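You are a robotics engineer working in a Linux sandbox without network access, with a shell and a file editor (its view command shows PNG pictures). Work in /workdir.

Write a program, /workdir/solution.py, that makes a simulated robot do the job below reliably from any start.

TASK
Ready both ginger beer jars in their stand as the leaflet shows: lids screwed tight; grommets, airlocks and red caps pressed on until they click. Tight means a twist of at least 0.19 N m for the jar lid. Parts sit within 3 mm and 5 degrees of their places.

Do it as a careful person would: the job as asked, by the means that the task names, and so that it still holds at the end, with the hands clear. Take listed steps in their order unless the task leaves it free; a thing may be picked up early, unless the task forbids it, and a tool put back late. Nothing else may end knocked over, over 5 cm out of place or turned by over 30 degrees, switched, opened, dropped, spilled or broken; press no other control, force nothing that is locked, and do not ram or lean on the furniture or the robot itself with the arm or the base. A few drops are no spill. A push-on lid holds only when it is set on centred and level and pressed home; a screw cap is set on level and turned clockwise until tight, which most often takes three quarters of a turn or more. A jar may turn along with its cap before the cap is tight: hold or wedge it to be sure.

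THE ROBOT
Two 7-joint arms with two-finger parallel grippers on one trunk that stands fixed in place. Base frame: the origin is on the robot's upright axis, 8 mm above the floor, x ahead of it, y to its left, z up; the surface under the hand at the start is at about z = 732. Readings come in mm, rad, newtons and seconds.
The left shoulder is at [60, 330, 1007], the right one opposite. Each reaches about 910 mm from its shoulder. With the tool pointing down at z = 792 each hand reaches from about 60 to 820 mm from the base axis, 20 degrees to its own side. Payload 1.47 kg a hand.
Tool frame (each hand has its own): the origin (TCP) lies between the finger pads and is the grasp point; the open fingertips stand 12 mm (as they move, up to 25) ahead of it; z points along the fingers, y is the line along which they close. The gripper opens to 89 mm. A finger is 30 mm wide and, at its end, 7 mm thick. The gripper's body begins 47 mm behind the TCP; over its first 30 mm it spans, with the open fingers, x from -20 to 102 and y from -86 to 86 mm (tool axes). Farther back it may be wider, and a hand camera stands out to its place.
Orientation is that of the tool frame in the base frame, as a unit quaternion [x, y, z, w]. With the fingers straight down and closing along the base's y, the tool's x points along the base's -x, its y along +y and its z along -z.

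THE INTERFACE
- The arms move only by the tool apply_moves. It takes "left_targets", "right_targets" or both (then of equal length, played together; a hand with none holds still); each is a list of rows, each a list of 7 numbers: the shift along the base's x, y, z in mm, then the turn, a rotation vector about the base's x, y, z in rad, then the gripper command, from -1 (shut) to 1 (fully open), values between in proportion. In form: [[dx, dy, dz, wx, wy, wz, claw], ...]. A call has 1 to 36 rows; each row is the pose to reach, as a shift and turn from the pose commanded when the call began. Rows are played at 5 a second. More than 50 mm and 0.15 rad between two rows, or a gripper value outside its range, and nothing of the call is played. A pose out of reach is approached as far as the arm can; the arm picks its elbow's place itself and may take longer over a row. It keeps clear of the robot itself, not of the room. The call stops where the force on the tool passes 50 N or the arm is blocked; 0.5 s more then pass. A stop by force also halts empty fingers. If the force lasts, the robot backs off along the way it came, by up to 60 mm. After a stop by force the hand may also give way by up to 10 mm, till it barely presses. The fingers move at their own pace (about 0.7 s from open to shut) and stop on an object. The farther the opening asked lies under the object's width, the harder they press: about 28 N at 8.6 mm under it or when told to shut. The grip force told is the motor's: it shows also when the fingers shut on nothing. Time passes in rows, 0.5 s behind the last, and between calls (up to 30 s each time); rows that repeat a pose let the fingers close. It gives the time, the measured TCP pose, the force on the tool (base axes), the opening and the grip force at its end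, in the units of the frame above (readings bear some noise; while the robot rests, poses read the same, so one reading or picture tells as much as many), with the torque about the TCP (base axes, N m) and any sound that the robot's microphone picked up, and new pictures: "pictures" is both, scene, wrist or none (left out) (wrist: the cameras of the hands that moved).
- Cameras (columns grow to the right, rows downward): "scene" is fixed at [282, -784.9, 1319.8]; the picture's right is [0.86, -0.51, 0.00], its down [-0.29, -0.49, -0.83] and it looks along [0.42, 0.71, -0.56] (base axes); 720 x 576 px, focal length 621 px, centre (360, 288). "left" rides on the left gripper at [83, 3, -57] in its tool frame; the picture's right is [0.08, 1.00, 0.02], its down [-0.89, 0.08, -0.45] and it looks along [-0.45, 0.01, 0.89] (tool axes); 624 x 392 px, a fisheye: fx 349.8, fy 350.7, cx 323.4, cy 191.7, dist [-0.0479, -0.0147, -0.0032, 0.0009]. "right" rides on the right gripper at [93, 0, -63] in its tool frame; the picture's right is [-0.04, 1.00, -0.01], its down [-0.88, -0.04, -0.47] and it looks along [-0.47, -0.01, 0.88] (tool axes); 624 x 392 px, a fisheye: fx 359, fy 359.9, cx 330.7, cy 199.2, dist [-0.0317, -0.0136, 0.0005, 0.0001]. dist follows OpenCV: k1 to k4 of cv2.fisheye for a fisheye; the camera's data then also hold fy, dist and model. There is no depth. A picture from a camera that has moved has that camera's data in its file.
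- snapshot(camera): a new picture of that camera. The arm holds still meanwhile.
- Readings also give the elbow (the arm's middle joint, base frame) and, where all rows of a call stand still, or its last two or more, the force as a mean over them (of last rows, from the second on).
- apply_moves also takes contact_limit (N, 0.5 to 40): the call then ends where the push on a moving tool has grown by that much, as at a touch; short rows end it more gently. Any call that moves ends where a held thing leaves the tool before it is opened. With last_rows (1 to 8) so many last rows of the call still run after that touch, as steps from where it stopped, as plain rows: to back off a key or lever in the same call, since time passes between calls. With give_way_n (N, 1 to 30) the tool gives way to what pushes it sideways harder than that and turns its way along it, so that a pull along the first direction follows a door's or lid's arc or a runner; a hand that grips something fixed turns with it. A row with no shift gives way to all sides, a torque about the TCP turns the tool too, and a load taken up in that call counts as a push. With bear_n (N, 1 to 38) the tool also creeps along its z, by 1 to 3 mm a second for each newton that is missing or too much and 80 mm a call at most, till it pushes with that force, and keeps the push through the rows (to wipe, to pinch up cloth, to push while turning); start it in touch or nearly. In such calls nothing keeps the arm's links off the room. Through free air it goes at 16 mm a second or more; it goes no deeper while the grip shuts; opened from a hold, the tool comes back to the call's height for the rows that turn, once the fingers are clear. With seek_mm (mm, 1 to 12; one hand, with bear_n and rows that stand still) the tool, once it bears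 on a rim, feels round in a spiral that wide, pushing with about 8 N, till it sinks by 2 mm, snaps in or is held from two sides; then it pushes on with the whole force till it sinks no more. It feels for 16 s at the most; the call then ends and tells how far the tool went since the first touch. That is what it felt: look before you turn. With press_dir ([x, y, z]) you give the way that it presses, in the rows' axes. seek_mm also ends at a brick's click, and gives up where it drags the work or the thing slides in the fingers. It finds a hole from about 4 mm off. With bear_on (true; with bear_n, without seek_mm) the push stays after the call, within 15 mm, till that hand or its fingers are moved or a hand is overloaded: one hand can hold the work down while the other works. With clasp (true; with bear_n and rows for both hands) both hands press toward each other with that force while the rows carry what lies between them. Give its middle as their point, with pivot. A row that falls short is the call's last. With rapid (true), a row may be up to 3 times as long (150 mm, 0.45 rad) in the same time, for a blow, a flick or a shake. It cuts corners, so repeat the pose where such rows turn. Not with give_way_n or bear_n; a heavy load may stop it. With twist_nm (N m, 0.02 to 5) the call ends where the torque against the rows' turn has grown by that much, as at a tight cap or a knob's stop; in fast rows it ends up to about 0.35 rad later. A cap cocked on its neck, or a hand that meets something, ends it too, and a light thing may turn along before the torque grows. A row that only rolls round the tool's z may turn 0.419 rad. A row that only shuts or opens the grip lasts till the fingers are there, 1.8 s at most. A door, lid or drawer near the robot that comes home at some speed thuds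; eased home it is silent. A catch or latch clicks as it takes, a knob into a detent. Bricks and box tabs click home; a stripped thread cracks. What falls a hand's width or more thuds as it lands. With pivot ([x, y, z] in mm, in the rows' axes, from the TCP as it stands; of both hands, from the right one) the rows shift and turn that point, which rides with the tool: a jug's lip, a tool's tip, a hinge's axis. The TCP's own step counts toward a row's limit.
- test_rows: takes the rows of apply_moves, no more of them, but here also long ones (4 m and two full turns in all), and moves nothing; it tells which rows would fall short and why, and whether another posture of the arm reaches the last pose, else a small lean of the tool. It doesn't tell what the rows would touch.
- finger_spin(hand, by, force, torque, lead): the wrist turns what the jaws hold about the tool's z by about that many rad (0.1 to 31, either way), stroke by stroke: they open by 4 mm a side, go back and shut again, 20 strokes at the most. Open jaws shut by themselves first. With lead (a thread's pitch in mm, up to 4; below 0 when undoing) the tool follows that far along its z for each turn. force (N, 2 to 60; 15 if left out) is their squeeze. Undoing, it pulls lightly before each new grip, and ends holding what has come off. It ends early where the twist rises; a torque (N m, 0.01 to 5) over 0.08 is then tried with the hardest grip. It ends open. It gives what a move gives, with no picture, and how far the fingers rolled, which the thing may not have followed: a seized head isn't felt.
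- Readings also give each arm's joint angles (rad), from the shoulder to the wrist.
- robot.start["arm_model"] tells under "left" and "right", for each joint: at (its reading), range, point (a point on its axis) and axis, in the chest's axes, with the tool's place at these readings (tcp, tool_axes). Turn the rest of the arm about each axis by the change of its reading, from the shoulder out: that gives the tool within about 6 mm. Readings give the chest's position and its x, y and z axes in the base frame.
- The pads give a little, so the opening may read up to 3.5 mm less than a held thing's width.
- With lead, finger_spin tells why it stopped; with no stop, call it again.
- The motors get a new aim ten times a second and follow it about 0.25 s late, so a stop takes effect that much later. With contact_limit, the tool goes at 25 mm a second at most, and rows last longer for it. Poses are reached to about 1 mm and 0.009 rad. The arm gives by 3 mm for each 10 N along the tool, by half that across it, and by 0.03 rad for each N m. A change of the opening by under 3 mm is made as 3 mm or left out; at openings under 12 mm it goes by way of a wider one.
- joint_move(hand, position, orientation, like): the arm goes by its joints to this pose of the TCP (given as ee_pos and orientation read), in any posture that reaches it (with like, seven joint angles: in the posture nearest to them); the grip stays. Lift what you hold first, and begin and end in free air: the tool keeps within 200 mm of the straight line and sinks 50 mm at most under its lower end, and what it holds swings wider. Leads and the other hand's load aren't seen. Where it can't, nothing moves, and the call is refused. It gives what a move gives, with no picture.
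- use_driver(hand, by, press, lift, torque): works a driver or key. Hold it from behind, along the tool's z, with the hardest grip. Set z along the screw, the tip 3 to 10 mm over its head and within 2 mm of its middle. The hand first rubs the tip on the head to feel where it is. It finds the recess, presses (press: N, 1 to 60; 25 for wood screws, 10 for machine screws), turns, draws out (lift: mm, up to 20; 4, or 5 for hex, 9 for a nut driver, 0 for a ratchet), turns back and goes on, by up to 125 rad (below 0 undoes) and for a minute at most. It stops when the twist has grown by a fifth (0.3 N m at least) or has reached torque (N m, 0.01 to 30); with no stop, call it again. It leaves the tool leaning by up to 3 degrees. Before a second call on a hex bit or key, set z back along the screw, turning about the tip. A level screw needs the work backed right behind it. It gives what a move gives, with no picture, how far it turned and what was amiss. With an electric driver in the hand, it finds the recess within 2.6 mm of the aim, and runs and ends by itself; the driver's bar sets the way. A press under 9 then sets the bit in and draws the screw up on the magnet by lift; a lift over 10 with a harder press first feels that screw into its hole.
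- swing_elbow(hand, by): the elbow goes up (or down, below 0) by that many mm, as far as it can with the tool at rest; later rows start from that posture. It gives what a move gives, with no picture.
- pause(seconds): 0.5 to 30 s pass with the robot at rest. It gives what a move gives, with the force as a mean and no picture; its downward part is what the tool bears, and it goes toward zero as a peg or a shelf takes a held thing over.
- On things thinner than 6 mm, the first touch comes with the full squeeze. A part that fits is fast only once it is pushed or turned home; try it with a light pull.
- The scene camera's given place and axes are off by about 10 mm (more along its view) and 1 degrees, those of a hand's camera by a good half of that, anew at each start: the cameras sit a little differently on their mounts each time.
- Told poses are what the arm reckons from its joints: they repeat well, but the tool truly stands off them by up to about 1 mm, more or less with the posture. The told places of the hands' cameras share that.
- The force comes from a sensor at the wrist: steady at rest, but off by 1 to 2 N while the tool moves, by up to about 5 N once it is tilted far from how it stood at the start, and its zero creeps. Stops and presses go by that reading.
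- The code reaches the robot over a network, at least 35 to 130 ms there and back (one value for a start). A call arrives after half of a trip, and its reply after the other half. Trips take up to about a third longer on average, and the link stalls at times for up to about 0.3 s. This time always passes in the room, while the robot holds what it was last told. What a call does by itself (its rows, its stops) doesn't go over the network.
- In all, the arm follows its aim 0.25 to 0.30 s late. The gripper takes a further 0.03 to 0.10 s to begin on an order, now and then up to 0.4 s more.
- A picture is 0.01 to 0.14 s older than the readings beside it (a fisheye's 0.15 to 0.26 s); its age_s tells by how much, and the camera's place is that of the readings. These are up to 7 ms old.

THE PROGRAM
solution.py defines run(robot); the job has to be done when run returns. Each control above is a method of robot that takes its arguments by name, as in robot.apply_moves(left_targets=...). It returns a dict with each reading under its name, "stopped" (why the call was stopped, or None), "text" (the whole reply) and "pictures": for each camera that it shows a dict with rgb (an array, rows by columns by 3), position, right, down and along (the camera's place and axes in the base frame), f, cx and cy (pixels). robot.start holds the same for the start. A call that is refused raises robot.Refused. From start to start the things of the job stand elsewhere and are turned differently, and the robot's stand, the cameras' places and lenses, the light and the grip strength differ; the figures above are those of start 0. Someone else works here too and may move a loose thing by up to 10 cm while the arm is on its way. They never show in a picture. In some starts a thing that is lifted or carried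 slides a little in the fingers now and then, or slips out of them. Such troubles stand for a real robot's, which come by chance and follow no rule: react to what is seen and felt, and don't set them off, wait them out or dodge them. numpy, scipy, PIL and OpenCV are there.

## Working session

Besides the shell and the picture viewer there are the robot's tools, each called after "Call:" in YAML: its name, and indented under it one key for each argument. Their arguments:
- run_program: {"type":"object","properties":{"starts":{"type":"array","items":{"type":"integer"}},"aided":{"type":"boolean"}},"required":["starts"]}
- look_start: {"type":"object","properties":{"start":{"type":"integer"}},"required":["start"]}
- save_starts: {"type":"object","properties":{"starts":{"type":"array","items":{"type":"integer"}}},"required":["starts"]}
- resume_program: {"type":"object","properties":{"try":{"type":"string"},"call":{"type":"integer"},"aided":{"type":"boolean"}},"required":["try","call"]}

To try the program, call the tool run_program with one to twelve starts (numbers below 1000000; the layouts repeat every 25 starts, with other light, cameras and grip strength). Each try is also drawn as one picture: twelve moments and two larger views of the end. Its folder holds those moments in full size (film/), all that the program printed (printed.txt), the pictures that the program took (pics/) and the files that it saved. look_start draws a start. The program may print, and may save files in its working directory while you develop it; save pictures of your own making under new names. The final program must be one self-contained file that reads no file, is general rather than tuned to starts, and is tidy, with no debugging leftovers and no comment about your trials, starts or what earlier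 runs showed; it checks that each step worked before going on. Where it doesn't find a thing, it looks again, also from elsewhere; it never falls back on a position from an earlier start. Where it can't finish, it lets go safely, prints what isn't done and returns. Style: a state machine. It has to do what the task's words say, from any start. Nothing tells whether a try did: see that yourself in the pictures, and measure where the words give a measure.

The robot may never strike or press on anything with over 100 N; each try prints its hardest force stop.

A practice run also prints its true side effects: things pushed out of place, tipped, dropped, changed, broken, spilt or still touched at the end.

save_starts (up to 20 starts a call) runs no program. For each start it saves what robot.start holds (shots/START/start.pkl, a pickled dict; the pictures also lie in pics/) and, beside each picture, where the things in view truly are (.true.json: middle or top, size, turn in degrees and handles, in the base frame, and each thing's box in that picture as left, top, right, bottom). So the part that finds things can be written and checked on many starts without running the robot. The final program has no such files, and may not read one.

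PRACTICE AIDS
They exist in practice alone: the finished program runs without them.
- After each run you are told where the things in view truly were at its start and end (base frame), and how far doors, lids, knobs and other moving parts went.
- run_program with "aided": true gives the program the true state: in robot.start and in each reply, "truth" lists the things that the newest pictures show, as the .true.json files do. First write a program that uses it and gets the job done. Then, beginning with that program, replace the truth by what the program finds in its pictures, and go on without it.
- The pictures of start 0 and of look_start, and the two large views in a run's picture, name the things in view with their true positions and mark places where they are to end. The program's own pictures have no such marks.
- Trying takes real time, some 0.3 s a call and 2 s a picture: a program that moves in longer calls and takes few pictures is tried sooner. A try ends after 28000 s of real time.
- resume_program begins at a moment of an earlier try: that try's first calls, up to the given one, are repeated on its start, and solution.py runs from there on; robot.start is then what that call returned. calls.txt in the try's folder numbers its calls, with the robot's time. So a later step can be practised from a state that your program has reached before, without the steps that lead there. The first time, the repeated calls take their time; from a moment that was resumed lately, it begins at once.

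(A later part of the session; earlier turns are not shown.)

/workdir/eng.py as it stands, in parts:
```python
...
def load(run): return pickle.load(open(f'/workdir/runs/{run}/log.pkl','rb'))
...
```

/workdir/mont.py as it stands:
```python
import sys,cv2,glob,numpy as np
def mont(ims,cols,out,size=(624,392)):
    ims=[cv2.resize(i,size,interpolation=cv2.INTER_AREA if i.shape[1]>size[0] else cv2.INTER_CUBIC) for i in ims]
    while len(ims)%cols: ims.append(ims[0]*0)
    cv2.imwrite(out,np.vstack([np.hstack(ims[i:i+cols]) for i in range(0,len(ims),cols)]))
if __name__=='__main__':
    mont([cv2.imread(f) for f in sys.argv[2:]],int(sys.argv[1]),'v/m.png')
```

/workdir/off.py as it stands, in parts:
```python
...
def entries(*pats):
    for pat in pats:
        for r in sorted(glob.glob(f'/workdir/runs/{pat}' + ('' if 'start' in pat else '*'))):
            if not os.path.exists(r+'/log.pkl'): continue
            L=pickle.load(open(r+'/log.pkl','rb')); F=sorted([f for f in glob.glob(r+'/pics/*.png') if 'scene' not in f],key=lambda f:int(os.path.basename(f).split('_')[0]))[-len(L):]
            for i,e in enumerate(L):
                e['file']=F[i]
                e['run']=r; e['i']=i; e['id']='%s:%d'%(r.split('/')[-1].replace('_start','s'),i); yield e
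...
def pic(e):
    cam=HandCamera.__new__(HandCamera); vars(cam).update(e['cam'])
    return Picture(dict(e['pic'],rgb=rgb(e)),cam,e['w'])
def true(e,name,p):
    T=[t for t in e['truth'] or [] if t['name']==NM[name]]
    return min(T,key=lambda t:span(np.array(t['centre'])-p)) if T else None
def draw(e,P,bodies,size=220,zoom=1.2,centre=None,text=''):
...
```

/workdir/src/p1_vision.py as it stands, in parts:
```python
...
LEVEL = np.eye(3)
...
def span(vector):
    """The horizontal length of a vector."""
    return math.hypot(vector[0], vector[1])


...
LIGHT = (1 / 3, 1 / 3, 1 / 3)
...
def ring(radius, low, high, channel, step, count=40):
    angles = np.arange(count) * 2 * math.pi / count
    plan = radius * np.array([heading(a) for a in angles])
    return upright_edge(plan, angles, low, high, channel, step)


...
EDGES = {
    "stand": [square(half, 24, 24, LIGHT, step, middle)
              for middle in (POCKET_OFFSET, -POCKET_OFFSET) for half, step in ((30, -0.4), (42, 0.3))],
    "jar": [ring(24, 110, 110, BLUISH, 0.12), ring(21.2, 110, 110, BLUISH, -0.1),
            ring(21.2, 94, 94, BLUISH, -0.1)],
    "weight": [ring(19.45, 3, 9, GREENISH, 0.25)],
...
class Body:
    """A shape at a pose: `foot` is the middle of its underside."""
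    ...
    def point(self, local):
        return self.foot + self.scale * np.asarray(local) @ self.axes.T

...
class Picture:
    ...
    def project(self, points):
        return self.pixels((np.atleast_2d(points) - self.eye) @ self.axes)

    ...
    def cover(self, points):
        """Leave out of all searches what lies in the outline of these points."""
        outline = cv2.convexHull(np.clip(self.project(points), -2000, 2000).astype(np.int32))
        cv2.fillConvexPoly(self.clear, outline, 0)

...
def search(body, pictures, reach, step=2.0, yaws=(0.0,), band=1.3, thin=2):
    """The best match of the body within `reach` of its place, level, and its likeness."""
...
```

```bash
cd /workdir && cat src/p3_job.py
```

```text
# ---------------------------------------------------------------- the parts

class State(Enum):
    SURVEY = auto()
    CHOOSE = auto()
    FIND = auto()
    GRASP = auto()
    CARRY = auto()
    SET = auto()
    CHECK = auto()
    SCREW = auto()
    PRESS = auto()
    TICK_OFF = auto()
    GIVE_UP = auto()
    FINISH = auto()


@dataclass(frozen=True)
class Part:
    """A part's measures. `rim`, `set_at` and `home` are heights of its foot over the pocket's floor."""
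    name: str
    radius: float
    height: float
    grip_width: float
    grip_from: float    # how near to its foot the fingers reach
    rim: float          # where it begins to enter its seat
    set_at: float       # where it is let go
    home: float
    fastening: State


JAR = Part("jar", 39, 110, 48, 95, 24, 0, 0, State.TICK_OFF)
WEIGHT = Part("weight", 19.5, 22, 14, 14, 110, 89, 82, State.TICK_OFF)
LID = Part("lid", 28.5, 16, 56.5, 2, 110, 102.4, 97.2, State.SCREW)
GROMMET = Part("grommet", 12, 14.6, 24, 7, 113.2, 108.6, 108, State.PRESS)
AIRLOCK = Part("airlock", 16, 68, 32, 47, 122.3, 109.8, 108.3, State.PRESS)
FLOAT = Part("float", 10, 30, 20, 21, 176.3, 157, 142, State.TICK_OFF)
CAP = Part("cap", 19, 12.6, 38, 2, 176.3, 168.2, 167, State.PRESS)
PARTS = (JAR, WEIGHT, LID, GROMMET, AIRLOCK, FLOAT, CAP)

POCKET_FLOOR = 3.5      # over the boards
BOARD_THICKNESS = 10.0
GRIP_MARGIN = 12.0      # by how much the jaws open beyond a part's width
TIGHT = 0.30            # N m
HARDEST_PUSH = 41.0     # N


def heel(width):
    """The fingers' lowest corner, in the tool frame."""
    return np.array([-15.0, 0.0, fingertip(width)])


def gripping(point, width, yaw, tilt):
    """The pose for taking an upright round part whose axis goes up from `point`."""
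    lead = np.clip(3.0 / math.tan(tilt), 3.0 + width / 10, 13.0)
    return Pose.putting(heel(width), point - lead * heading(yaw), yaw, tilt)


def hand_points(width, opening):
    """Points on the hand, in the tool frame, as its jaws close from `opening` to `width`."""
    tip, inner, outer = fingertip(width), width / 2, opening / 2
    slabs = [(-15, 15, inner, outer + 7, tip), (-15, 15, inner, outer + 14, tip - 10),
             (-15, 15, inner, outer + 14, -5), (-15, 15, inner, outer + 32, -18),
             (-20, 20, 0, outer + 42, -45), (20, 105, 0, 45, -47), (-45, 115, 0, 62, -77)]
    return np.array([(x, side * y, z) for back, front, near, far, z in slabs for side in (1, -1)
                     for x in np.linspace(back, front, 6) for y in np.linspace(near, far, 4)])


def clearance(points, obstacles):
    """The least distance from the points to upright cylinders, given as rows of x, y, top, radius."""
    offset = points[:, None] - obstacles[None, :, :3]
    return np.maximum(np.hypot(offset[..., 0], offset[..., 1]) - obstacles[:, 3], offset[..., 2]).min()


# ---------------------------------------------------------------- one side of the bench

class Station:
    """One arm with what it knows of its board, of the stand and of its own jar."""

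    def __init__(self, robot, name):
        self.arm = Arm(robot, name)
        self.level, self.scale = 750.0, 0.97
        self.stand = None
        self.loose = {}     # part: where it was last seen
        self.placed = []
        self.seat = None    # the middle of the jar's foot in the pocket

    def body(self, name, foot):
        return Body(EDGES[name], foot, LEVEL, self.scale)

    def over_seat(self, height):
        return self.seat + self.scale * height * UP

    def note_stand(self, stand):
        self.stand = stand
        pockets = stand.point([(POCKET_OFFSET, 0, 0), (-POCKET_OFFSET, 0, 0)])
        self.seat = max(pockets, key=lambda pocket: pocket[1] * self.arm.side)

    def obstacles(self, but=None):
        rows = [(*(body.foot + self.scale * part.height * UP), self.scale * part.radius)
                for part, body in self.loose.items() if part is not but]
        rows += [(*self.over_seat(part.home + part.height), self.scale * part.radius) for part in self.placed]
        return rows + [(*self.over_seat(JAR.rim), 58.0)]

    def park(self):
        arm = self.arm
        rest = Pose(arm.shoulder + (330, 0, 15), 0.0, 0.2)
        raised = replace(arm.pose, point=at_height(arm.pose.point, max(arm.pose.point[2], self.level + 235)))
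        arm.move(raised, rest)

    def view(self, point, height, opening=88.0, **how):
        self.arm.opening = opening
        self.arm.move(self.arm.viewing(at_height(point, self.level + height), **how), rest=2)
        return self.arm.look()

    def search_stand(self, pictures, centre, reach):
        guess = self.body("stand", at_height(centre, self.level + POCKET_FLOOR))
        stand, score = search(guess, pictures, reach, 4, np.arange(0, math.pi, 0.08), 3, 4)
        return self.sight_stand(stand, pictures) if score > 0.55 else False

    def sight_stand(self, guess, pictures):
        stand, score = search(guess, pictures, 6, 1.5, np.arange(-0.06, 0.07, 0.02), 2)
        if score > 0.55:
            self.note_stand(refine(stand, pictures, (3, 3, 0, 0, 0, 0.05))[0])
        return score > 0.55

    def survey(self):
        arm = self.arm
        centre = np.array([680.0, -30.0, 0.0])
        if not self.search_stand([self.view(centre + (-50, 120 * arm.side, 0), 400)], centre, 220):
            return False
        centre = at_height(self.stand.foot, self.level) + (0, 250 * arm.side, 0)
        pictures = [self.view(centre - (0, 30 * arm.side, 0), 400)]
        matches = {part: search(self.body(part.name, centre), pictures, 240, 2.5, band=2.5)
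                   for part in (LID, CAP, FLOAT, WEIGHT, GROMMET)}
        found = {part: body for part, (body, score) in matches.items() if score > 0.65}
        if len(found) < 3:
            return False
        centre = np.mean([body.foot for body in found.values()], axis=0)
        ahead, aside = heading(arm.facing(centre)), heading(arm.facing(centre) - arm.side * math.pi / 2)
        close = [self.view(centre + 55 * ahead - 30 * aside, 270, 30, tilt=0.25),
                 self.view(centre, 280, 60, turn=-0.7 * arm.side),
                 self.view(centre + 70 * ahead + 50 * aside, 260, 45),
                 self.view(centre - 20 * ahead + 70 * aside, 245, 75, tilt=0.3)]
        found, share = calibrate(arm.camera, pictures + close, found)
        if share < 0.6:
            return False
        sample_part = next(iter(found.values()))
        self.level, self.scale, self.loose = sample_part.foot[2], 1.005 * sample_part.scale, found
        for part in set(PARTS) - set(found):
            self.locate(part, pictures + close, centre, 220)
        return self.search_stand(pictures + close[-1:], self.stand.foot, 24)

    def locate(self, part, pictures, centre, reach):
        """Search the pictures for a part that stands near `centre`, and note its place."""
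        body = self.body(part.name, at_height(centre, self.level))
        if reach > 10:
            body, _ = search(body, pictures, reach, 2.0, band=1.6)
        body, score = search(body, pictures, 6, 1.0)
        if score < (0.45 if part is JAR else 0.65):
            return False
        body, _ = refine(body, pictures)
        if part is JAR:
            body, _ = search(replace(body, edges=JAR_BODY), pictures, 0, yaws=np.radians(np.arange(0, 90, 1.5)),
                             band=0.6, thin=1)
            body, _ = refine(replace(body, edges=EDGES["jar"] + JAR_BODY), pictures, (1, 1, 0, 0, 0, 0.05), (3, 2, 2))
        self.loose[part] = body
        return True

    def sight_seat(self, picture):
        """Find the pocket, or the topmost wide part in it, near its last place."""
        if not self.placed:
            return self.sight_stand(self.stand, [picture])
        mark = LID if LID in self.placed else JAR
        guess = self.body(mark.name, self.over_seat(mark.home))
        if mark is not self.placed[-1]:
            guess.edges = guess.edges[:1]
        body, score = search(guess, [picture], 8, 1.0)
        if score > 0.45:
            self.seat = at_height(refine(body, [picture])[0].foot, self.seat[2])
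        return score > 0.45


# ---------------------------------------------------------------- the job

class Job:
    """The state machine: each state's method does its step and returns the next state."""

    def __init__(self, robot):
        self.stations = [Station(robot, "left"), Station(robot, "right")]
        self.station = self.stations[-1]
        self.part = self.held = self.grip = None
        self.failed = []
        self.visits = {}

    @property
    def arm(self):
        return self.station.arm

    def run(self):
        state = State.SURVEY
        while state:
            self.visits[state] = self.visits.get(state, 0) + 1
            state = getattr(self, state.name.lower())() if self.visits[state] <= 3 else State.GIVE_UP

    def obstacles(self):
        return np.array([row for station in self.stations
                         for row in station.obstacles(self.part if station is self.station else None)])

    def raised(self, pose, level):
        return replace(pose, point=at_height(pose.point, max(pose.point[2], level)))

    def travel(self, goal):
        level = max(self.obstacles()[:, 2].max(), self.station.level + JAR.height) + 45
        self.arm.move(self.raised(self.arm.pose, level), self.raised(goal, level), rest=2)

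    def survey(self):
        for station in self.stations:
            station.park()
        for station in self.stations:
            if not station.survey():
                self.failed.append(station)
            station.park()
        return State.CHOOSE

    def choose(self):
        busy = [station for station in self.stations if station not in self.failed and CAP not in station.placed]
        if not busy:
            return State.FINISH
        station = min(busy, key=lambda other: (len(other.placed), other is not self.station))
        if station is not self.station:
            self.station.park()
        self.station, self.part, self.visits = station, PARTS[len(station.placed)], {}
        return State.FIND

    def carry_level(self):
        station = self.station
        tops = [body.foot[2] + part.height for part, body in station.loose.items() if part is not self.part]
        return max(tops + [station.over_seat(self.part.rim)[2]]) + 15

    def seat_yaw(self, yaw, part_yaw):
        facing = self.arm.facing(self.station.seat)
        if self.part is not JAR:
            return facing
        return facing + wrapped(yaw + self.station.stand.yaw - part_yaw - facing, math.pi / 2)

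    def plan_grip(self):
        arm, station, part = self.arm, self.station, self.part
        body, width = station.loose[part], station.scale * part.grip_width
        hand, obstacles = hand_points(width, width + GRIP_MARGIN), self.obstacles()
        lift = (self.carry_level() - body.foot[2]) * UP

        def cost(grip):
            yaw = self.seat_yaw(grip.yaw, body.yaw)
            over = Pose.putting(grip.local(body.foot), station.over_seat(part.rim + 25), yaw, grip.tilt)
            short = sum(not arm.reaches(pose) for pose in (grip, grip.shifted(lift), over))
            turns = abs(grip.yaw - arm.facing(body.foot)), abs(yaw - arm.facing(station.seat))
            return 5 * short + grip.tilt + 0.25 * max(turns) + 0.12 * max(0, 5 - clearance(grip.world(hand), obstacles))

        return min((gripping(body.point(part.grip_from * UP), width, arm.facing(body.foot) + turn, tilt)
                    for turn in np.arange(-1.2, 1.21, 0.1) for tilt in np.arange(0.2, 0.81, 0.04)), key=cost)

    def find(self):
        arm, station, part = self.arm, self.station, self.part
        place = station.loose[part].foot
        arm.opening = 88.0
        self.travel(arm.viewing(place + (part.height + 130) * UP))
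        self.overhead = arm.look()
        if not station.locate(part, [self.overhead], place, 130):
            return State.FIND
        return State.GRASP

    def grasp(self):
        arm, station, part = self.arm, self.station, self.part
        width, seen = station.scale * part.grip_width, station.loose[part]
        grip = self.plan_grip()
        hover = grip.shifted((part.height - part.grip_from + 22) * UP)
        arm.opening = min(88.0, width + 30)
        self.travel(hover)
        arm.opening = width + GRIP_MARGIN
        if arm.move(hover, step=20, rest=2, contact_limit=5):
            return State.FIND
        picture = arm.look()
        if not station.locate(part, [picture], seen.foot, 6):
            return State.FIND
        if part is JAR:
            station.locate(part, [picture, self.overhead], seen.foot, 6)
        body = station.loose[part]
        self.grip = grip.shifted(body.foot - seen.foot)
        if arm.move(hover.shifted(body.foot - seen.foot), self.grip, step=4, rest=1, contact_limit=4):
            if arm.pose.point[2] > self.grip.point[2] + 2.5:
                return State.FIND
            arm.move(self.raised(self.grip, arm.pose.point[2] + 1))
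        arm.open_to(width - 6 if part is GROMMET else 0)
        if abs(arm.width - width) > 7:
            arm.open_to(width + GRIP_MARGIN)
            return State.FIND
        picture = arm.look()
        self.held = body.into(picture.tcp, picture.tool)
        self.held.foot[1] = 0
        self.sighted = self.sight_held(picture, self.held)
        arm.move(self.grip.shifted((self.carry_level() - body.foot[2]) * UP), step=20)
        return State.CARRY

    def sight_held(self, picture, guess):
        """The held part's pose in the tool frame, as the picture shows it."""
        body, part = guess.out_of(picture.tcp, picture.tool), self.part
        plane = turned(self.arm.pose.yaw * UP)
        feet = grid(body.foot, 10, 1.0, plane[:, 0], UP)
        scores = likeness(body, feet, [picture]) - 0.015 * np.linalg.norm(feet - body.foot, axis=-1)
        body = replace(body, foot=feet[np.unravel_index(scores.argmax(), scores.shape)])
        spread = (3, 1, 3, 0, 0.15, 0.05 if part is JAR else 0)
        body, share = refine(body, [picture], spread, (6, 4, 3, 2), part.height * UP, plane)
        return body.into(picture.tcp, picture.tool)

    def follow_slide(self, picture):
        now = self.sight_held(picture, self.sighted)
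        shift, turn = now.foot - self.sighted.foot, now.axes @ self.sighted.axes.T
        if np.linalg.norm(shift) > 2 or Rotation.from_matrix(turn).magnitude() > 0.05:
            self.held = replace(self.held, foot=self.held.foot + shift * (1, 0, 1), axes=turn @ self.held.axes)
            self.sighted = now

    def holding_at(self, foot):
        axis = self.held.axes[:, 2]
        tilt = math.atan2(axis[0], -axis[2])
        yaw = self.seat_yaw(0.0, self.held.out_of(ZERO, Pose(ZERO, 0.0, tilt).axes).yaw)
        return Pose.putting(self.held.foot, foot, yaw, tilt)

    def carry(self):
        arm, station = self.arm, self.station
        over = self.holding_at(at_height(station.seat, self.carry_level()))
        arm.move(self.raised(arm.pose, over.point[2]), over.shifted(-50 * heading(over.yaw)), step=25, rest=2)
        picture = arm.look()
        if arm.width < 5:
            return State.FIND
        self.follow_slide(picture)
        if not station.sight_seat(picture):
            return State.CARRY
        return State.SET

    def set(self):
        arm, station, part = self.arm, self.station, self.part
        dropped_in = part in (WEIGHT, FLOAT)
        goal = self.holding_at(station.over_seat(part.set_at))
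        deepest = goal if dropped_in else goal.shifted(-7 * UP)
        near, far = (4, 6) if dropped_in else (share * (part.rim - part.set_at) for share in (0.3, 0.7))
        arm.heard = ""
        arm.move(self.raised(goal, arm.pose.point[2]), self.holding_at(station.over_seat(part.rim + 6)), step=15, rest=2)
        arm.move(deepest, step=1.5, contact_limit=6)
        for radius in (0.8, 1.6, 2.4, 3.2):
            if arm.measured.point[2] < goal.point[2] + near:
                break
            middle = self.raised(deepest, arm.measured.point[2] - (5 if part is JAR else 3))
            arm.move(middle)
            arm.move(*(middle.shifted(radius * heading(a)) for a in np.linspace(0, 2 * math.pi, 13)), contact_limit=4)
            arm.move(deepest, step=1.5, contact_limit=4)
        if arm.measured.point[2] > goal.point[2] + far:
            return State.CARRY
        arm.move(arm.measured)
        arm.open_to(station.scale * part.grip_width + (4 if part is WEIGHT else 10))
        arm.move(arm.pose.shifted((part.height - part.grip_from + 15) * UP), step=8)
        return State.CHECK

    def check(self):
        arm, station, part = self.arm, self.station, self.part
        arm.opening = 88.0
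        arm.move(arm.pose.shifted(15 * UP - 30 * heading(arm.pose.yaw)), step=15, rest=2)
        picture = arm.look()
        height = part.set_at if part is LID else part.home
        body, score = search(station.body(part.name, station.over_seat(height)), [picture], 8, 1.0)
        body, _ = refine(body, [picture])
        station.loose[part] = body
        return part.fastening

    def twist(self, centre):
        arm = self.arm
        return (arm.reading("torque") + np.cross(arm.measured.point - centre, arm.force) / 1000)[2]

    def screw(self):
        arm, station = self.arm, self.station
        centre = at_height(station.loose[LID].foot, station.over_seat(LID.home + 3)[2])
        width, facing, half = station.scale * LID.grip_width, arm.facing(centre), 0.5
        grips = [gripping(centre, width, facing + half, tilt) for tilt in np.arange(0.12, 0.81, 0.04)]
        grip = next(filter(arm.reaches, grips), grips[-1])
        push = -3 * UP - heading(facing)
        arm.opening = width + GRIP_MARGIN
        arm.move(grip.shifted(30 * UP))
        twist = 0.0
        for _ in range(18):
            arm.move(grip, step=8, turn=0.14)
            free = self.twist(centre)
            arm.open_to(0)
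            angle = 0.0
            while angle < 2 * half and twist < TIGHT:
                angle += 0.25 if twist < 0.09 else 0.05
                arm.move(grip.swung(centre, -angle).shifted(push), turn=0.09)
                twist = self.twist(centre) - free
            arm.move(grip.swung(centre, -angle))
            arm.open_to(width + GRIP_MARGIN)
            if twist >= TIGHT:
                return State.TICK_OFF
        return State.GIVE_UP

    def press(self):
        arm, station, part = self.arm, self.station, self.part
        if "snap" in arm.heard:
            return State.TICK_OFF
        top = at_height(station.loose[part].foot, station.over_seat(part.set_at + part.height)[2])
        arm.opening = station.scale * (20 if part is GROMMET else 31) - 7
        poses = [Pose.putting(heel(arm.opening), top, arm.facing(top), tilt) for tilt in np.arange(0.16, 0.81, 0.04)]
        touch = next(filter(arm.reaches, poses), poses[-1])
        arm.move(self.raised(touch, arm.pose.point[2]), touch.shifted(8 * UP), step=15, rest=3)
        free = arm.force
        arm.move(touch.shifted(-6 * UP), step=1.5, contact_limit=3)
        start, lean = arm.measured.point, -0.3 * heading(touch.yaw)
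        for _ in range(20):
            force = arm.force - free
            if "snap" in arm.heard or force[2] > HARDEST_PUSH or start[2] - arm.measured.point[2] > 6:
                break
            drift = at_height(start - arm.measured.point + 0.4 * force, 0)
            arm.move(arm.pose.shifted(2.5 * (lean - UP) + 0.7 * drift))
        arm.move(replace(touch, point=start), touch.shifted(15 * UP), step=6)
        return State.TICK_OFF if "snap" in arm.heard else State.GIVE_UP

    def tick_off(self):
        self.station.placed.append(self.part)
        del self.station.loose[self.part]
        return State.CHOOSE

    def give_up(self):
        self.failed.append(self.station)
        return State.CHOOSE

    def finish(self):
        self.station.park()
        for station in self.stations:
            missing = ", ".join(part.name for part in PARTS if part not in station.placed)
            print(f"{station.arm.name} jar: " + (f"not done: {missing}" if missing else "ready"))


def run(robot):
    Job(robot).run()
```

```bash
cd /workdir && cat rep.py off.py seg.sh tr.py vi.py src/x_common.py && ls runs | tail -30 && ls runs/013_start9 && ls shots
```

```text
import sys,glob,re,pickle,numpy as np
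# compact report of anything off the plain path
for r in sorted(glob.glob(f'runs/{sys.argv[1]}*')):
    L=open(r+'/out.txt').read().split('\n'); print('==',r[5:]); seq={}; key=None; ev={}; j6=9; el=9999; st=''
    for l in L:
        if l.startswith('STATE'):
            w=l.split(); st=w[-3]
            if len(w)==6 and st not in('choose','finish'): key=(w[1][0],w[2]); seq.setdefault(key,[]).append((st,w[-2]))
        elif l.startswith('CAL'): print('  ',re.sub(r'\[[^]]*,[^]]*,[^]]*\] y\S+ t\S+','',l))
        elif l.startswith(('Trace','  File','NOTE')) or 'Error' in l: print(l)
        elif l.startswith('HELD'):
            m=re.search(r'err \[([^]]*)\]',l)
            if 'SLIDE' in l or m and np.linalg.norm(np.array(m[1].split(),float))>2.3: ev.setdefault(key,[]).append(' '.join(l.split()[3:]))
        elif l.startswith('   c'):
            m=re.search(r'j \[([^]]*)\] el \[([^]]*)\](.*)',l); j6=min(j6,float(m[1].split()[3])); el=min(el,float(m[2].split()[1])); n=m[3].strip()
            n=re.sub(r'stopped in row \d+ \(\w+ hand\): the force on the tool changed[^|]*','touch' if st in('grasp','find','carry') else '',n).replace('heard: snap','').strip(' |')
            if n: ev.setdefault(key,[]).append(l.split()[0]+' '+st+' '+n[:110])
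    for k,v in seq.items():
        names=[s for s,_ in v]; n=[int(v[i+1][1][1:])-int(v[i][1][1:]) for i in range(len(v)-1) if v[i][0]=='set']
        if len(set(names))<len(names) or names[-1]!='tick_off' or k in ev or max(n+[0])>9: print('  ',*k,v[0][1],' '.join(names) if len(set(names))<len(names) or names[-1]!='tick_off' else '','set',n,*ev.get(k,[]))
    print('   j6min',j6,'elbow',el,ev.get(None,''),[l for l in L if l.startswith('STATE')][-1][-11:])
import os; os.environ['OMP_NUM_THREADS']='1'
import pickle,glob,sys,time
from final import *
from mont import mont
np.set_printoptions(linewidth=220,suppress=True,precision=1)
NM=dict(jar='starter jar',weight='glass weight',lid='jar lid',grommet='grommet',airlock='airlock',float='airlock float',cap='dust cap',stand='jar stand')
PART={p.name:p for p in PARTS}
def entries(*pats):
    for pat in pats:
        for r in sorted(glob.glob(f'/workdir/runs/{pat}' + ('' if 'start' in pat else '*'))):
            if not os.path.exists(r+'/log.pkl'): continue
            L=pickle.load(open(r+'/log.pkl','rb')); F=sorted([f for f in glob.glob(r+'/pics/*.png') if 'scene' not in f],key=lambda f:int(os.path.basename(f).split('_')[0]))[-len(L):]
            for i,e in enumerate(L):
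                e['file']=F[i]
                e['run']=r; e['i']=i; e['id']='%s:%d'%(r.split('/')[-1].replace('_start','s'),i); yield e
def rgb(e): return cv2.imread(e['file'])[...,::-1]
def pic(e):
    cam=HandCamera.__new__(HandCamera); vars(cam).update(e['cam'])
    return Picture(dict(e['pic'],rgb=rgb(e)),cam,e['w'])
def true(e,name,p):
    T=[t for t in e['truth'] or [] if t['name']==NM[name]]
    return min(T,key=lambda t:span(np.array(t['centre'])-p)) if T else None
def draw(e,P,bodies,size=220,zoom=1.2,centre=None,text=''):
    u=P.project(bodies[0].point(bodies[0].edges[0].high.mean(0)) if centre is None else centre)[0]
    o=np.clip(u-size/2,0,[624-size,392-size]).astype(int)
    im=cv2.resize(rgb(e)[o[1]:o[1]+size,o[0]:o[0]+size,::-1],None,fx=zoom,fy=zoom,interpolation=cv2.INTER_CUBIC)
    for b,c in zip(bodies,[(0,255,0),(255,0,255),(0,255,255)]):
        for ed in b.edges:
            for q in (P.project(b.point(b.showing(ed,P.eye)))-o+.5)*zoom-.5: cv2.circle(im,tuple(int(round(x)) for x in q.clip(-999,999)),0,c,-1)
    cv2.putText(im,e['id']+' '+text,(3,12),0,.4,(0,255,255),1); return im
#!/bin/bash
# seg.sh run from to
awk -v a=$2 -v b=$3 '{ if (match($0,/ c[0-9]+/)) n=substr($0,RSTART+2,RLENGTH-2)+0 } n>=a && n<=b' runs/$1/out.txt | sed -E 's/ +/ /g; s/\[ /[/g; s/ \]/]/g; s/\.0,/,/g; s/stopped in row ([0-9]+) \([a-z ]+\)/STOP\1/; s/the force on the tool changed by as much.*/touch/; s/; the commanded pose.*//' | if [ -z "$4" ]; then sed -E 's/ j \[[^]]*\] el \[[^]]*\]//; s/ T \[[^]]*\]//'; else cat; fi
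import sys,pickle,glob,numpy as np
# changes of truth through a run
L=pickle.load(open(f'runs/{sys.argv[1]}/log.pkl','rb')); a,b=int(sys.argv[2]),int(sys.argv[3]); K=[]
for i,e in enumerate(L):
    for t in e['truth']:
        if not any(k['name']==t['name'] and np.linalg.norm(np.subtract(k['centre'],t['centre']))<4 for k in K):
            K.append(t)
            if a<=e['n']<=b: print(i,e['n'],e['hand'],e['tag'],'|',t['name'],t['centre'],t['tilt'],t['foot_top_z'])
from off import *
ids=sys.argv[2:]; ims=[]
for i in ids:
    r,n=i.split(':'); e=list(entries(r.replace('s','_start')))[int(n)]; im=rgb(e)[...,::-1].copy()
    if sys.argv[1]=='c': im=im[172:,220:440].copy()
    cv2.putText(im,i+' '+e['tag'],(3,14),0,.45,(0,255,255),1); ims.append(im)
mont(ims,min(len(ims),4 if sys.argv[1]=='c' else 2),'v/m.png',(300,300) if sys.argv[1]=='c' else (624,392))

import sys, pickle
np.set_printoptions(suppress=True,precision=2,linewidth=220)
NM=dict(jar='starter jar',weight='glass weight',lid='jar lid',grommet='grommet',airlock='airlock',float='airlock float',cap='dust cap',stand='jar stand')
LOG=[]
def notes(r): return ' | '.join(l for l in r['text'].split('\n') if not l.startswith(('left_','right_','chest','clock','left joints','right joints')))
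def show(a,tag=''):
    m=a.measured
    print(tag,'t',a.reply['clock'],'p',m.point,'e',m.point-a.pose.point,'%.3f %.3f'%(m.yaw-a.pose.yaw,m.tilt-a.pose.tilt),'F',a.force,'T',a.reading('torque').round(3).tolist(),'w',a.width,a.reading('gripper_force'),notes(a.reply))
def truth(a,name,near,tag=''):
    r=a.robot.snapshot(camera=a.name); T=r['truth']
    LOG.append(dict(tag=tag or name,hand=a.name,pic=r['pictures'][a.name],w=a.width,truth=T)); pickle.dump(LOG,open('log.pkl','wb'))
    t=min([t for t in T if t['name']==NM[name]],key=lambda t:span(np.array(t['centre'])-near))
    print('   TRUE',name,t['centre'],t['yaw'],t['tilt'],t['foot_top_z']); return at_height(t['centre'],t['foot_top_z'][0]),math.radians(t['yaw'])
def rad(a,p): return bearing(p-a.shoulder)
def grasp(foot,h,d,w,yaw,tilt): return Pose.putting((-15.5,0,fingertip(w)),foot+h*UP-d*heading(yaw),yaw,tilt)
def resume(robot,name):
    st=pickle.load(open('/workdir/shots/0/start.pkl','rb'))
    robot.start=dict(robot.pause(seconds=.5)); robot.start['pictures']=robot.snapshot(camera=name)['pictures']; robot.start.setdefault('chest position',st['chest position'])
    a=Arm(robot,name); a.pose.yaw=wrapped(a.pose.yaw); return a
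003_start0
004_start0
004_start11
004_start13
004_start15
004_start18
004_start23
004_start3
004_start5
004_start7
004_start8
005_start7
006_start3
007_start0
008_start0
009_start0
010_start0
011_start0
012_start0
012_start3
013_start1
013_start10
013_start2
013_start4
013_start7
013_start9
calls.txt
film
film.png
log.pkl
out.txt
pics
printed.txt
solution.py
0
1
10
11
12
13
14
15
16
17
18
19
2
20
21
22
23
24
3
4
5
6
7
8
9
```

View /workdir/start0/pics/000_scene.png

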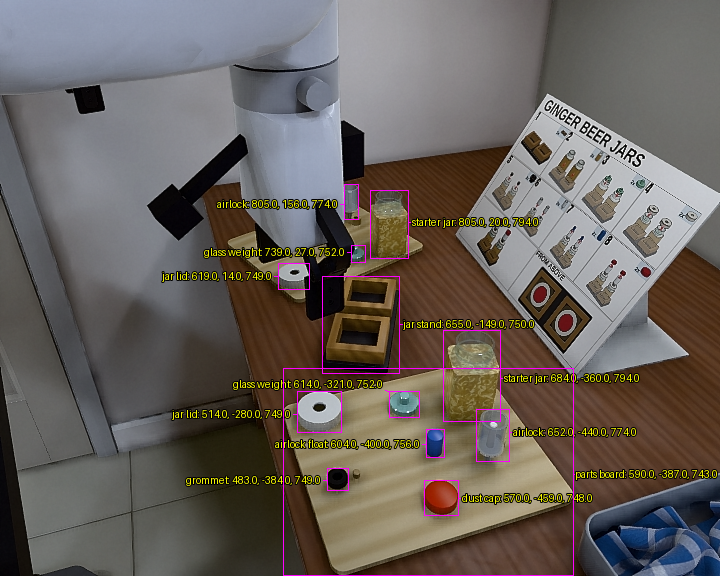

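```bash
cd /workdir && python rep.py 013 && cat runs/013_start9/printed.txt runs/013_start4/printed.txt
```

```text
== 013_start1
   CAL share 0.82 z 755.5 s 0.987 [ 2.9 -1.3 -8. ]  [756.0, 772.0]
   CAL share 0.83 z 756.0 s 0.986 [ -1.   -5.3 -14.3]  [756.0, 772.0]
   l jar c47  set [11]
   r lid c108 find grasp carry find grasp carry set check screw tick_off set [5] c117 grasp heard: thud | stopped in row 7 (right hand): the held thing left the tool; the commanded pose is now the measu
   l grommet c303  set [11] err [-0. 0.4 -0.6] SLIDE [-2. 0. 1.1] lean 4.1 new err [-1. 1.1 -2.1] tt 0
   r airlock c369  set [5] c398 press stopped in row 5 (right hand): the held thing left the tool; the commanded pose is now the measured one
   l airlock c399  set [8] c435 press stopped in row 8 (left hand): the held thing left the tool; the commanded pose is now the measured one
   j6min 0.3 elbow 1116.0  h c532 t873
== 013_start10
   CAL share 0.82 z 748.1 s 0.945 [3.3 4.4 7. ]  [747.0, 763.0]
   CAL share 0.80 z 747.5 s 0.950 [ 1.3 -2.6  3.1]  [747.0, 763.0]
   r jar c28  set [5] err [0.7 1.9 1.5] tt 1
   l weight c65  set [5] err [ 0.3 -0. 1. ] SLIDE [-1.2 0. 1.3] lean 3.6 new err [-0.1 0.1 -0.5] tt 1
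   r lid c102 find grasp find grasp carry set check screw tick_off set [5] err [0.3 0.9 0.3] SLIDE [0.8 0. 1.3] lean 3.2 new err [ 0.9 1.2 -0.9] tt 0
   l grommet c311  set [5] err [-0.4 0.2 0.5] SLIDE [-1. 0. 0.3] lean 4.4 new err [-0.8 0.3 0.1] tt 0
   r grommet c339  set [11] err [-0.5 0.1 0. ] SLIDE [-1.4 0. 0.5] lean 3.7 new err [-1.2 -0.2 -0.8] tt 0
   l airlock c413  set [5] c444 press stopped in row 6 (left hand): the held thing left the tool; the commanded pose is now the measured one
   j6min 0.2 elbow 1125.0  h c537 t838
== 013_start2
   CAL share 0.84 z 755.6 s 0.953 [ 1.6 -6.7 -4.9]  [756.0, 771.0]
   CAL share 0.79 z 755.1 s 0.952 [-4.3 -4.2  5.7]  [756.0, 771.0]
   r weight c84 find grasp find grasp carry set check tick_off set [5]
   l grommet c326  set [5] err [-0.1 -0. -0.1] SLIDE [-5.2 0. 3. ] lean 7.7 new err [-3.3 1.5 -4.1] tt 0
   r cap c485  set [5] c515 press stopped in row 6 (right hand): the held thing left the tool; the commanded pose is now the measured one
   j6min 0.3 elbow 1143.0  h c547 t820
== 013_start4
   CAL share 0.88 z 743.3 s 0.951 [ 0.1  0.5 -3.5]  [743.0, 758.0]
   CAL share 0.89 z 743.2 s 0.949 [  0.2  -4.  -10.1]  [743.0, 758.0]
   j6min 0.2 elbow 1155.0  h c248 t391
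== 013_start7
   CAL share 0.90 z 754.4 s 0.941 [ 0.3  4.6 -7.3]  [754.0, 769.0]
   CAL share 0.88 z 754.5 s 0.937 [ 4.5 -4.3 -4.9]  [754.0, 769.0]
   r grommet c329  set [5] err [0.2 0.4 0.1] SLIDE [-4. 0. 2.3] lean 6.9 new err [-2.3 -0.5 -3. ] tt 0
   l cap c484  set [5] err [-0. -0.5 0.4] SLIDE [-1.3 0. 1.1] lean 3.2 new err [-0.8 -0.1 -1.3] tt 0
   j6min 0.0 elbow 1099.0  h c514 t810
== 013_start9
   CAL share 0.88 z 746.7 s 0.974 [ -0.5   4.7 -14.8]  [747.0, 762.0]
   CAL share 0.89 z 746.8 s 0.979 [-6.  -0.7 -5.5]  [747.0, 762.0]
   l grommet c167 find grasp carry set carry set carry set give_up set [14, 14, 14] err [-2.3 0.8 -0.7] tt 3 err [-2.1 1.4 -0.9] SLIDE [ 2.7 0. -3.5] lean 2.6 new err [0.1 0.9 3.1] tt 1 err [0.2 0.4 2.7] tt 1
   j6min 0.3 elbow 1155.0  h c224 t349
left jar: not done: grommet, airlock, float, cap
right jar: not done: jar, weight, lid, grommet, airlock, float, cap
left jar: ready
right jar: not done: jar, weight, lid, grommet, airlock, float, cap
```

```bash
cd /workdir && cat > g1.py <<'E'
from off import *
ims=[]
for e in entries('012','013'):
    if e['part']=='grommet' and e['state']=='find':
        P=pic(e); f=e['loose']['grommet'][0]
        b=Body(EDGES['grommet'],f,LEVEL,e['scale'])
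        ims.append(draw(e,P,[],size=160,zoom=1.6,centre=f))
print(len(ims)); mont(ims[:16],4,'v/m.png',(256,256))
E
python g1.py
```

```text
14
```

View /workdir/v/m.png

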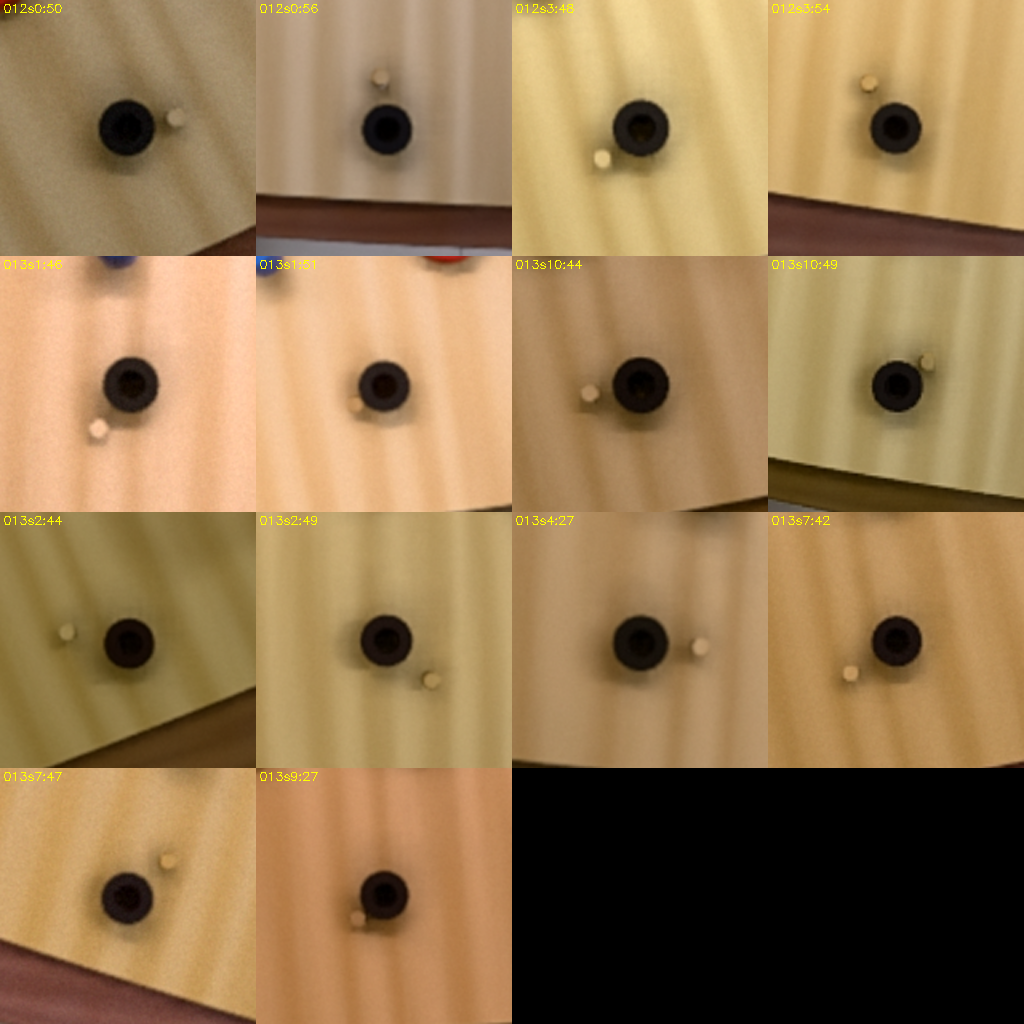

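```bash
cd /workdir && cat > g2.py <<'E'
from off import *
ims=[]; E=list(entries('012','013'))
for i,e in enumerate(E):
    if e['part']=='grommet' and e['state']=='find':
        P=[pic(e),pic(E[i+1])]; f=E[i+2]['loose']['grommet'][0]
        g=Body(EDGES['grommet'],f,LEVEL,e['scale'])
        for p in P: p.cover(g.point(np.concatenate([g.edges[0].low,g.edges[0].high])*1.04))
        best=[]
        for h in range(4,18,1):
            for r in (3.4,3.8,4.2):
                b,s=search(Body([ring(r,h,h,LIGHT,0.3,24)],f,LEVEL,e['scale']),P,36,0.7,band=1.0,thin=1)
                best.append((s,h,r,b))
        s,h,r,b=max(best,key=lambda x:x[0])
        print(e['id'],'%.2f'%s,h,r,(b.foot-f)[:2],'%.1f'%span(b.foot-f))
        ims.append(draw(E[i+1],P[1],[b],size=160,zoom=1.6,centre=f))
mont(ims[:16],5,'v/m.png',(256,256))
E
time python g2.py; python - <<'E'
import json,glob
for s in range(25):
    T={}
    for f in glob.glob(f'/workdir/shots/{s}/**/*.true.json',recursive=True):
        j=json.load(open(f)); j=j if isinstance(j,list) else j.get('things',j)
        for t in j: T[(t['name'],round(t['centre'][1]/10))]=t
    print(s,[(t['name'][:7],t['foot_top_z'][0],t['tilt']) for t in T.values() if t['name'] in('grommet','airlock')],sorted({t['name'] for t in T.values()}-{'starter jar','glass weight','jar lid','grommet','airlock','airlock float','dust cap','jar stand','parts board'}))
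E
```

```text
012s0:50 0.72 5 3.8 [ -1.4 -20.3] 20.3
012s0:56 0.75 5 3.8 [23.8 -1.4] 23.8
012s3:48 0.97 4 3.8 [-8.4 19.6] 21.3
012s3:54 0.71 9 3.4 [21.7 11.9] 24.7
013s1:46 0.78 7 3.4 [-14.7  18.2] 23.4
013s1:51 0.30 4 3.4 [-5.6 14. ] 15.1
013s10:44 0.93 4 3.8 [-4.2 21.7] 22.1
013s10:49 0.67 7 3.4 [15.4 -9.1] 17.9
013s2:44 0.89 6 3.8 [11.2 27.3] 29.5
013s2:49 0.63 7 3.4 [-14.7 -22.4] 26.8
013s4:27 0.74 5 3.4 [  0.7 -24.5] 24.5
013s7:42 0.89 9 3.4 [-8.4 23.8] 25.2
013s7:47 0.66 5 3.4 [ 18.2 -14.7] 23.4
013s9:27 0.71 5 3.8 [-11.2  13.3] 17.4
0 [('grommet', 742.0, 0), ('airlock', 742.0, 0), ('grommet', 742.0, 0), ('airlock', 742.0, 0)] []
1 [('grommet', 756.0, 0), ('airlock', 756.0, 0), ('grommet', 756.0, 0), ('airlock', 756.0, 0)] []
2 [('grommet', 756.0, 0), ('airlock', 756.0, 0), ('grommet', 756.0, 0), ('airlock', 756.0, 0)] []
3 [('grommet', 740.0, 0), ('airlock', 740.0, 0), ('grommet', 740.0, 0), ('airlock', 740.0, 0)] []
4 [('grommet', 743.0, 0), ('airlock', 743.0, 0), ('grommet', 743.0, 0), ('airlock', 743.0, 0)] []
5 [('grommet', 746.0, 0), ('airlock', 746.0, 0), ('grommet', 746.0, 0), ('airlock', 746.0, 0)] []
6 [('grommet', 742.0, 0), ('airlock', 742.0, 0), ('grommet', 742.0, 0), ('airlock', 742.0, 0)] []
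7 [('grommet', 754.0, 0), ('airlock', 754.0, 0), ('grommet', 754.0, 0), ('airlock', 754.0, 0)] []
8 [('grommet', 760.0, 0), ('airlock', 760.0, 0), ('grommet', 760.0, 0), ('airlock', 760.0, 0)] []
9 [('grommet', 747.0, 0), ('airlock', 747.0, 0), ('grommet', 747.0, 0), ('airlock', 747.0, 0)] []
10 [('grommet', 747.0, 0), ('airlock', 747.0, 0), ('grommet', 747.0, 0), ('airlock', 747.0, 0)] []
11 [('grommet', 757.0, 0), ('airlock', 757.0, 0), ('grommet', 757.0, 0), ('airlock', 757.0, 0)] []
12 [('grommet', 758.0, 0), ('airlock', 758.0, 0), ('grommet', 758.0, 0), ('airlock', 758.0, 0)] []
13 [('grommet', 740.0, 0), ('airlock', 740.0, 0), ('grommet', 740.0, 0), ('airlock', 740.0, 0)] []
14 [('grommet', 750.0, 0), ('airlock', 750.0, 0), ('grommet', 750.0, 0), ('airlock', 750.0, 0)] []
15 [('grommet', 745.0, 0), ('airlock', 745.0, 0), ('grommet', 745.0, 0), ('airlock', 745.0, 0)] []
16 [('grommet', 753.0, 0), ('airlock', 753.0, 0), ('grommet', 753.0, 0), ('airlock', 753.0, 0)] []
17 [('grommet', 752.0, 0), ('airlock', 752.0, 0), ('grommet', 752.0, 0), ('airlock', 752.0, 0)] []
18 [('grommet', 749.0, 0), ('airlock', 749.0, 0), ('grommet', 749.0, 0), ('airlock', 749.0, 0)] []
19 [('grommet', 756.0, 0), ('airlock', 756.0, 0), ('grommet', 756.0, 0), ('airlock', 756.0, 0)] []
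20 [('grommet', 747.0, 0), ('airlock', 747.0, 0), ('grommet', 747.0, 0), ('airlock', 747.0, 0)] []
21 [('grommet', 752.0, 0), ('airlock', 752.0, 0), ('grommet', 752.0, 0), ('airlock', 752.0, 0)] []
22 [('grommet', 751.0, 0), ('airlock', 751.0, 0), ('grommet', 751.0, 0), ('airlock', 751.0, 0)] []
23 [('grommet', 746.0, 0), ('airlock', 746.0, 0), ('grommet', 746.0, 0), ('airlock', 746.0, 0)] []
24 [('grommet', 758.0, 0), ('airlock', 758.0, 0), ('grommet', 758.0, 0), ('airlock', 758.0, 0)] []
real	0m44.455s
user	0m43.851s
sys	0m0.337s
```

```bash
cd /workdir && ./seg.sh 013_start9 167 192 | cut -c1-170; cat > g3.py <<'E'
from off import *
ims=[]
for run in ('012_start0','012_start3','013_start2','013_start10'):
  E=list(entries(run))
  for i,e in enumerate(E):
    if e['part']=='grommet' and e['state']=='find':
        f=E[i+2]['loose']['grommet'][0]
        c=[]
        for o in E[:i]:
            if o['hand']==e['hand'] and o['state']!='survey':
                P=pic(o); u=P.project(f)[0]
                if 60<u[0]<560 and 50<u[1]<340 and P.clear[int(u[1]),int(u[0])]:
                    d=P.eye-f; c.append((span(d)/np.linalg.norm(d)**2,o,P))
        _,o,P=max(c,key=lambda x:x[0]); ims.append(draw(o,P,[],size=100,zoom=3,centre=f,text='%.0f'%math.degrees(math.atan2(span(P.eye-f),(P.eye-f)[2]))))
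mont(ims,4,'v/m.png',(300,300))
E
python g3.py
```

```text
 c167 l 2 [738.8 183.2 871.7] F [-0.2 -0.1 0.2] w 67.2 0.1 
STATE left lid tick_off c167 t252
STATE left lid choose c167 t252
STATE left grommet find c167 t252
 c168 l 12 [502.2 366.1 905.6] F [-0.2 -0.1 0.1] w 88.0 0.0 
 pic 27 c169 [556, 363, 754.0] y-20 t0 [747, 761.0]
 search grommet 0.97 [555.2 363.2 746.7] yaw 0.0 lean 0.0 err [-0.8 0.2] 
 search grommet 0.94 [555.2 363.2 746.7] yaw 0.0 lean 0.0 err [-0.8 0.2] 
 refine grommet 0.93 [555.7 363.5 746.7] yaw 0.0 lean 0.0 err [-0.3 0.5] 
STATE left grommet grasp c169 t255
 c170 l 6 [553.1 364. 905.3] F [-0.2 -0.2 0.2] w 53.2 0.3 
 c171 l 7 [552.6 363.8 810.2] F [-0.2 -0.1 0.3] w 35.2 0.0 
 pic 28 c172 [556, 363, 754.0] y-20 t0 [747, 761.0]
 search grommet 1.00 [555.7 363.5 746.7] yaw 0.0 lean 0.0 err [-0.3 0.5] 
 refine grommet 1.00 [556. 363.4 746.7] yaw 0.0 lean 0.0 err [-0. 0.4] 
 c173 l 10 [553.3 363.3 780.5] F [-0.2 -0.1 0.3] w 35.2 0.0 
 c174 l 2 [553.5 363.9 782.1] F [-1.3 1.1 3.3] w 18.8 4.5 
 pic 29 c175 [558, 364, 754.0] y-16 t2 [746, 762.0]
 refine grommet 0.82 [556.3 364.5 743.3] yaw -0.0 lean 0.5 err [-1.7 0.5] 
 c176 l 7 [552.7 364.2 909.5] F [-0.3 0. 0.] w 18.8 3.8 
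STATE left grommet carry c176 t268
 c177 l 12 [688.2 194. 911.8] F [-0.2 -0.1 0.] w 18.8 3.3 
 pic 30 c178 [693, 193, 884.0] y-33 t3 [876, 892.0]
 refine grommet 1.00 [691.2 193.6 873.6] yaw -16.3 lean 3.3 err [-1.8 0.6] 
HELD left grommet err [-2.3 0.8 -0.7] tt 3
 search lid 1.00 [739.2 181.3 845.4] yaw 0.0 lean 0.0 err [0.2 0.3] 
 refine lid 1.00 [739.7 181.7 845.4] yaw 0.0 lean 0.0 err [0.7 0.7] 
STATE left grommet set c178 t272
 c179 l 7 [738.1 182.6 901.9] F [-0.1 -0.1 0.2] w 22.1 16.4 
 c180 l 12 [738.2 182.6 897.] F [-0.6 -0.1 0.9] w 22.1 16.6 STOP8: touch
 c181 l 1 [737.8 182.4 897.] F [-0.1 0. 3.9] w 22.1 16.0 
 c182 l 13 [737.2 182.8 897.] F [-1.8 0.2 4.] w 22.1 16.1 
 c183 l 6 [737.5 182.7 897.] F [-1.2 -0.1 0.7] w 22.1 16.1 STOP4: touch
 c184 l 1 [737.6 182.7 897.] F [0.1 0.1 3.5] w 22.1 16.7 
 c185 l 13 [738.7 182.5 897.2] F [-1.9 0.1 4.7] w 22.1 16.7 
 c186 l 6 [738.7 182.3 897.1] F [-1.2 -0.3 0.9] w 22.1 17.4 STOP4: touch
 c187 l 1 [738. 182.1 897.] F [-1. -0.1 3.5] w 22.1 17.0 
 c188 l 13 [737.9 182. 897.] F [-0.3 -0.2 0.5] w 22.1 16.8 STOP12: touch
 c189 l 8 [738.5 182.1 897.] F [-0.2 0.1 0.4] w 22.1 16.6 STOP4: touch
 c190 l 1 [738.2 182.2 897.1] F [1.8 0.4 3.3] w 22.1 16.1 
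 c191 l 13 [738.6 182.1 896.9] F [0.1 0. 0.7] w 22.1 16.7 STOP3: touch
 c192 l 8 [738.6 182.1 896.9] F [-0.6 -0.1 0.8] w 22.1 16.4 STOP4: touch
STATE left grommet carry c192 t295
```

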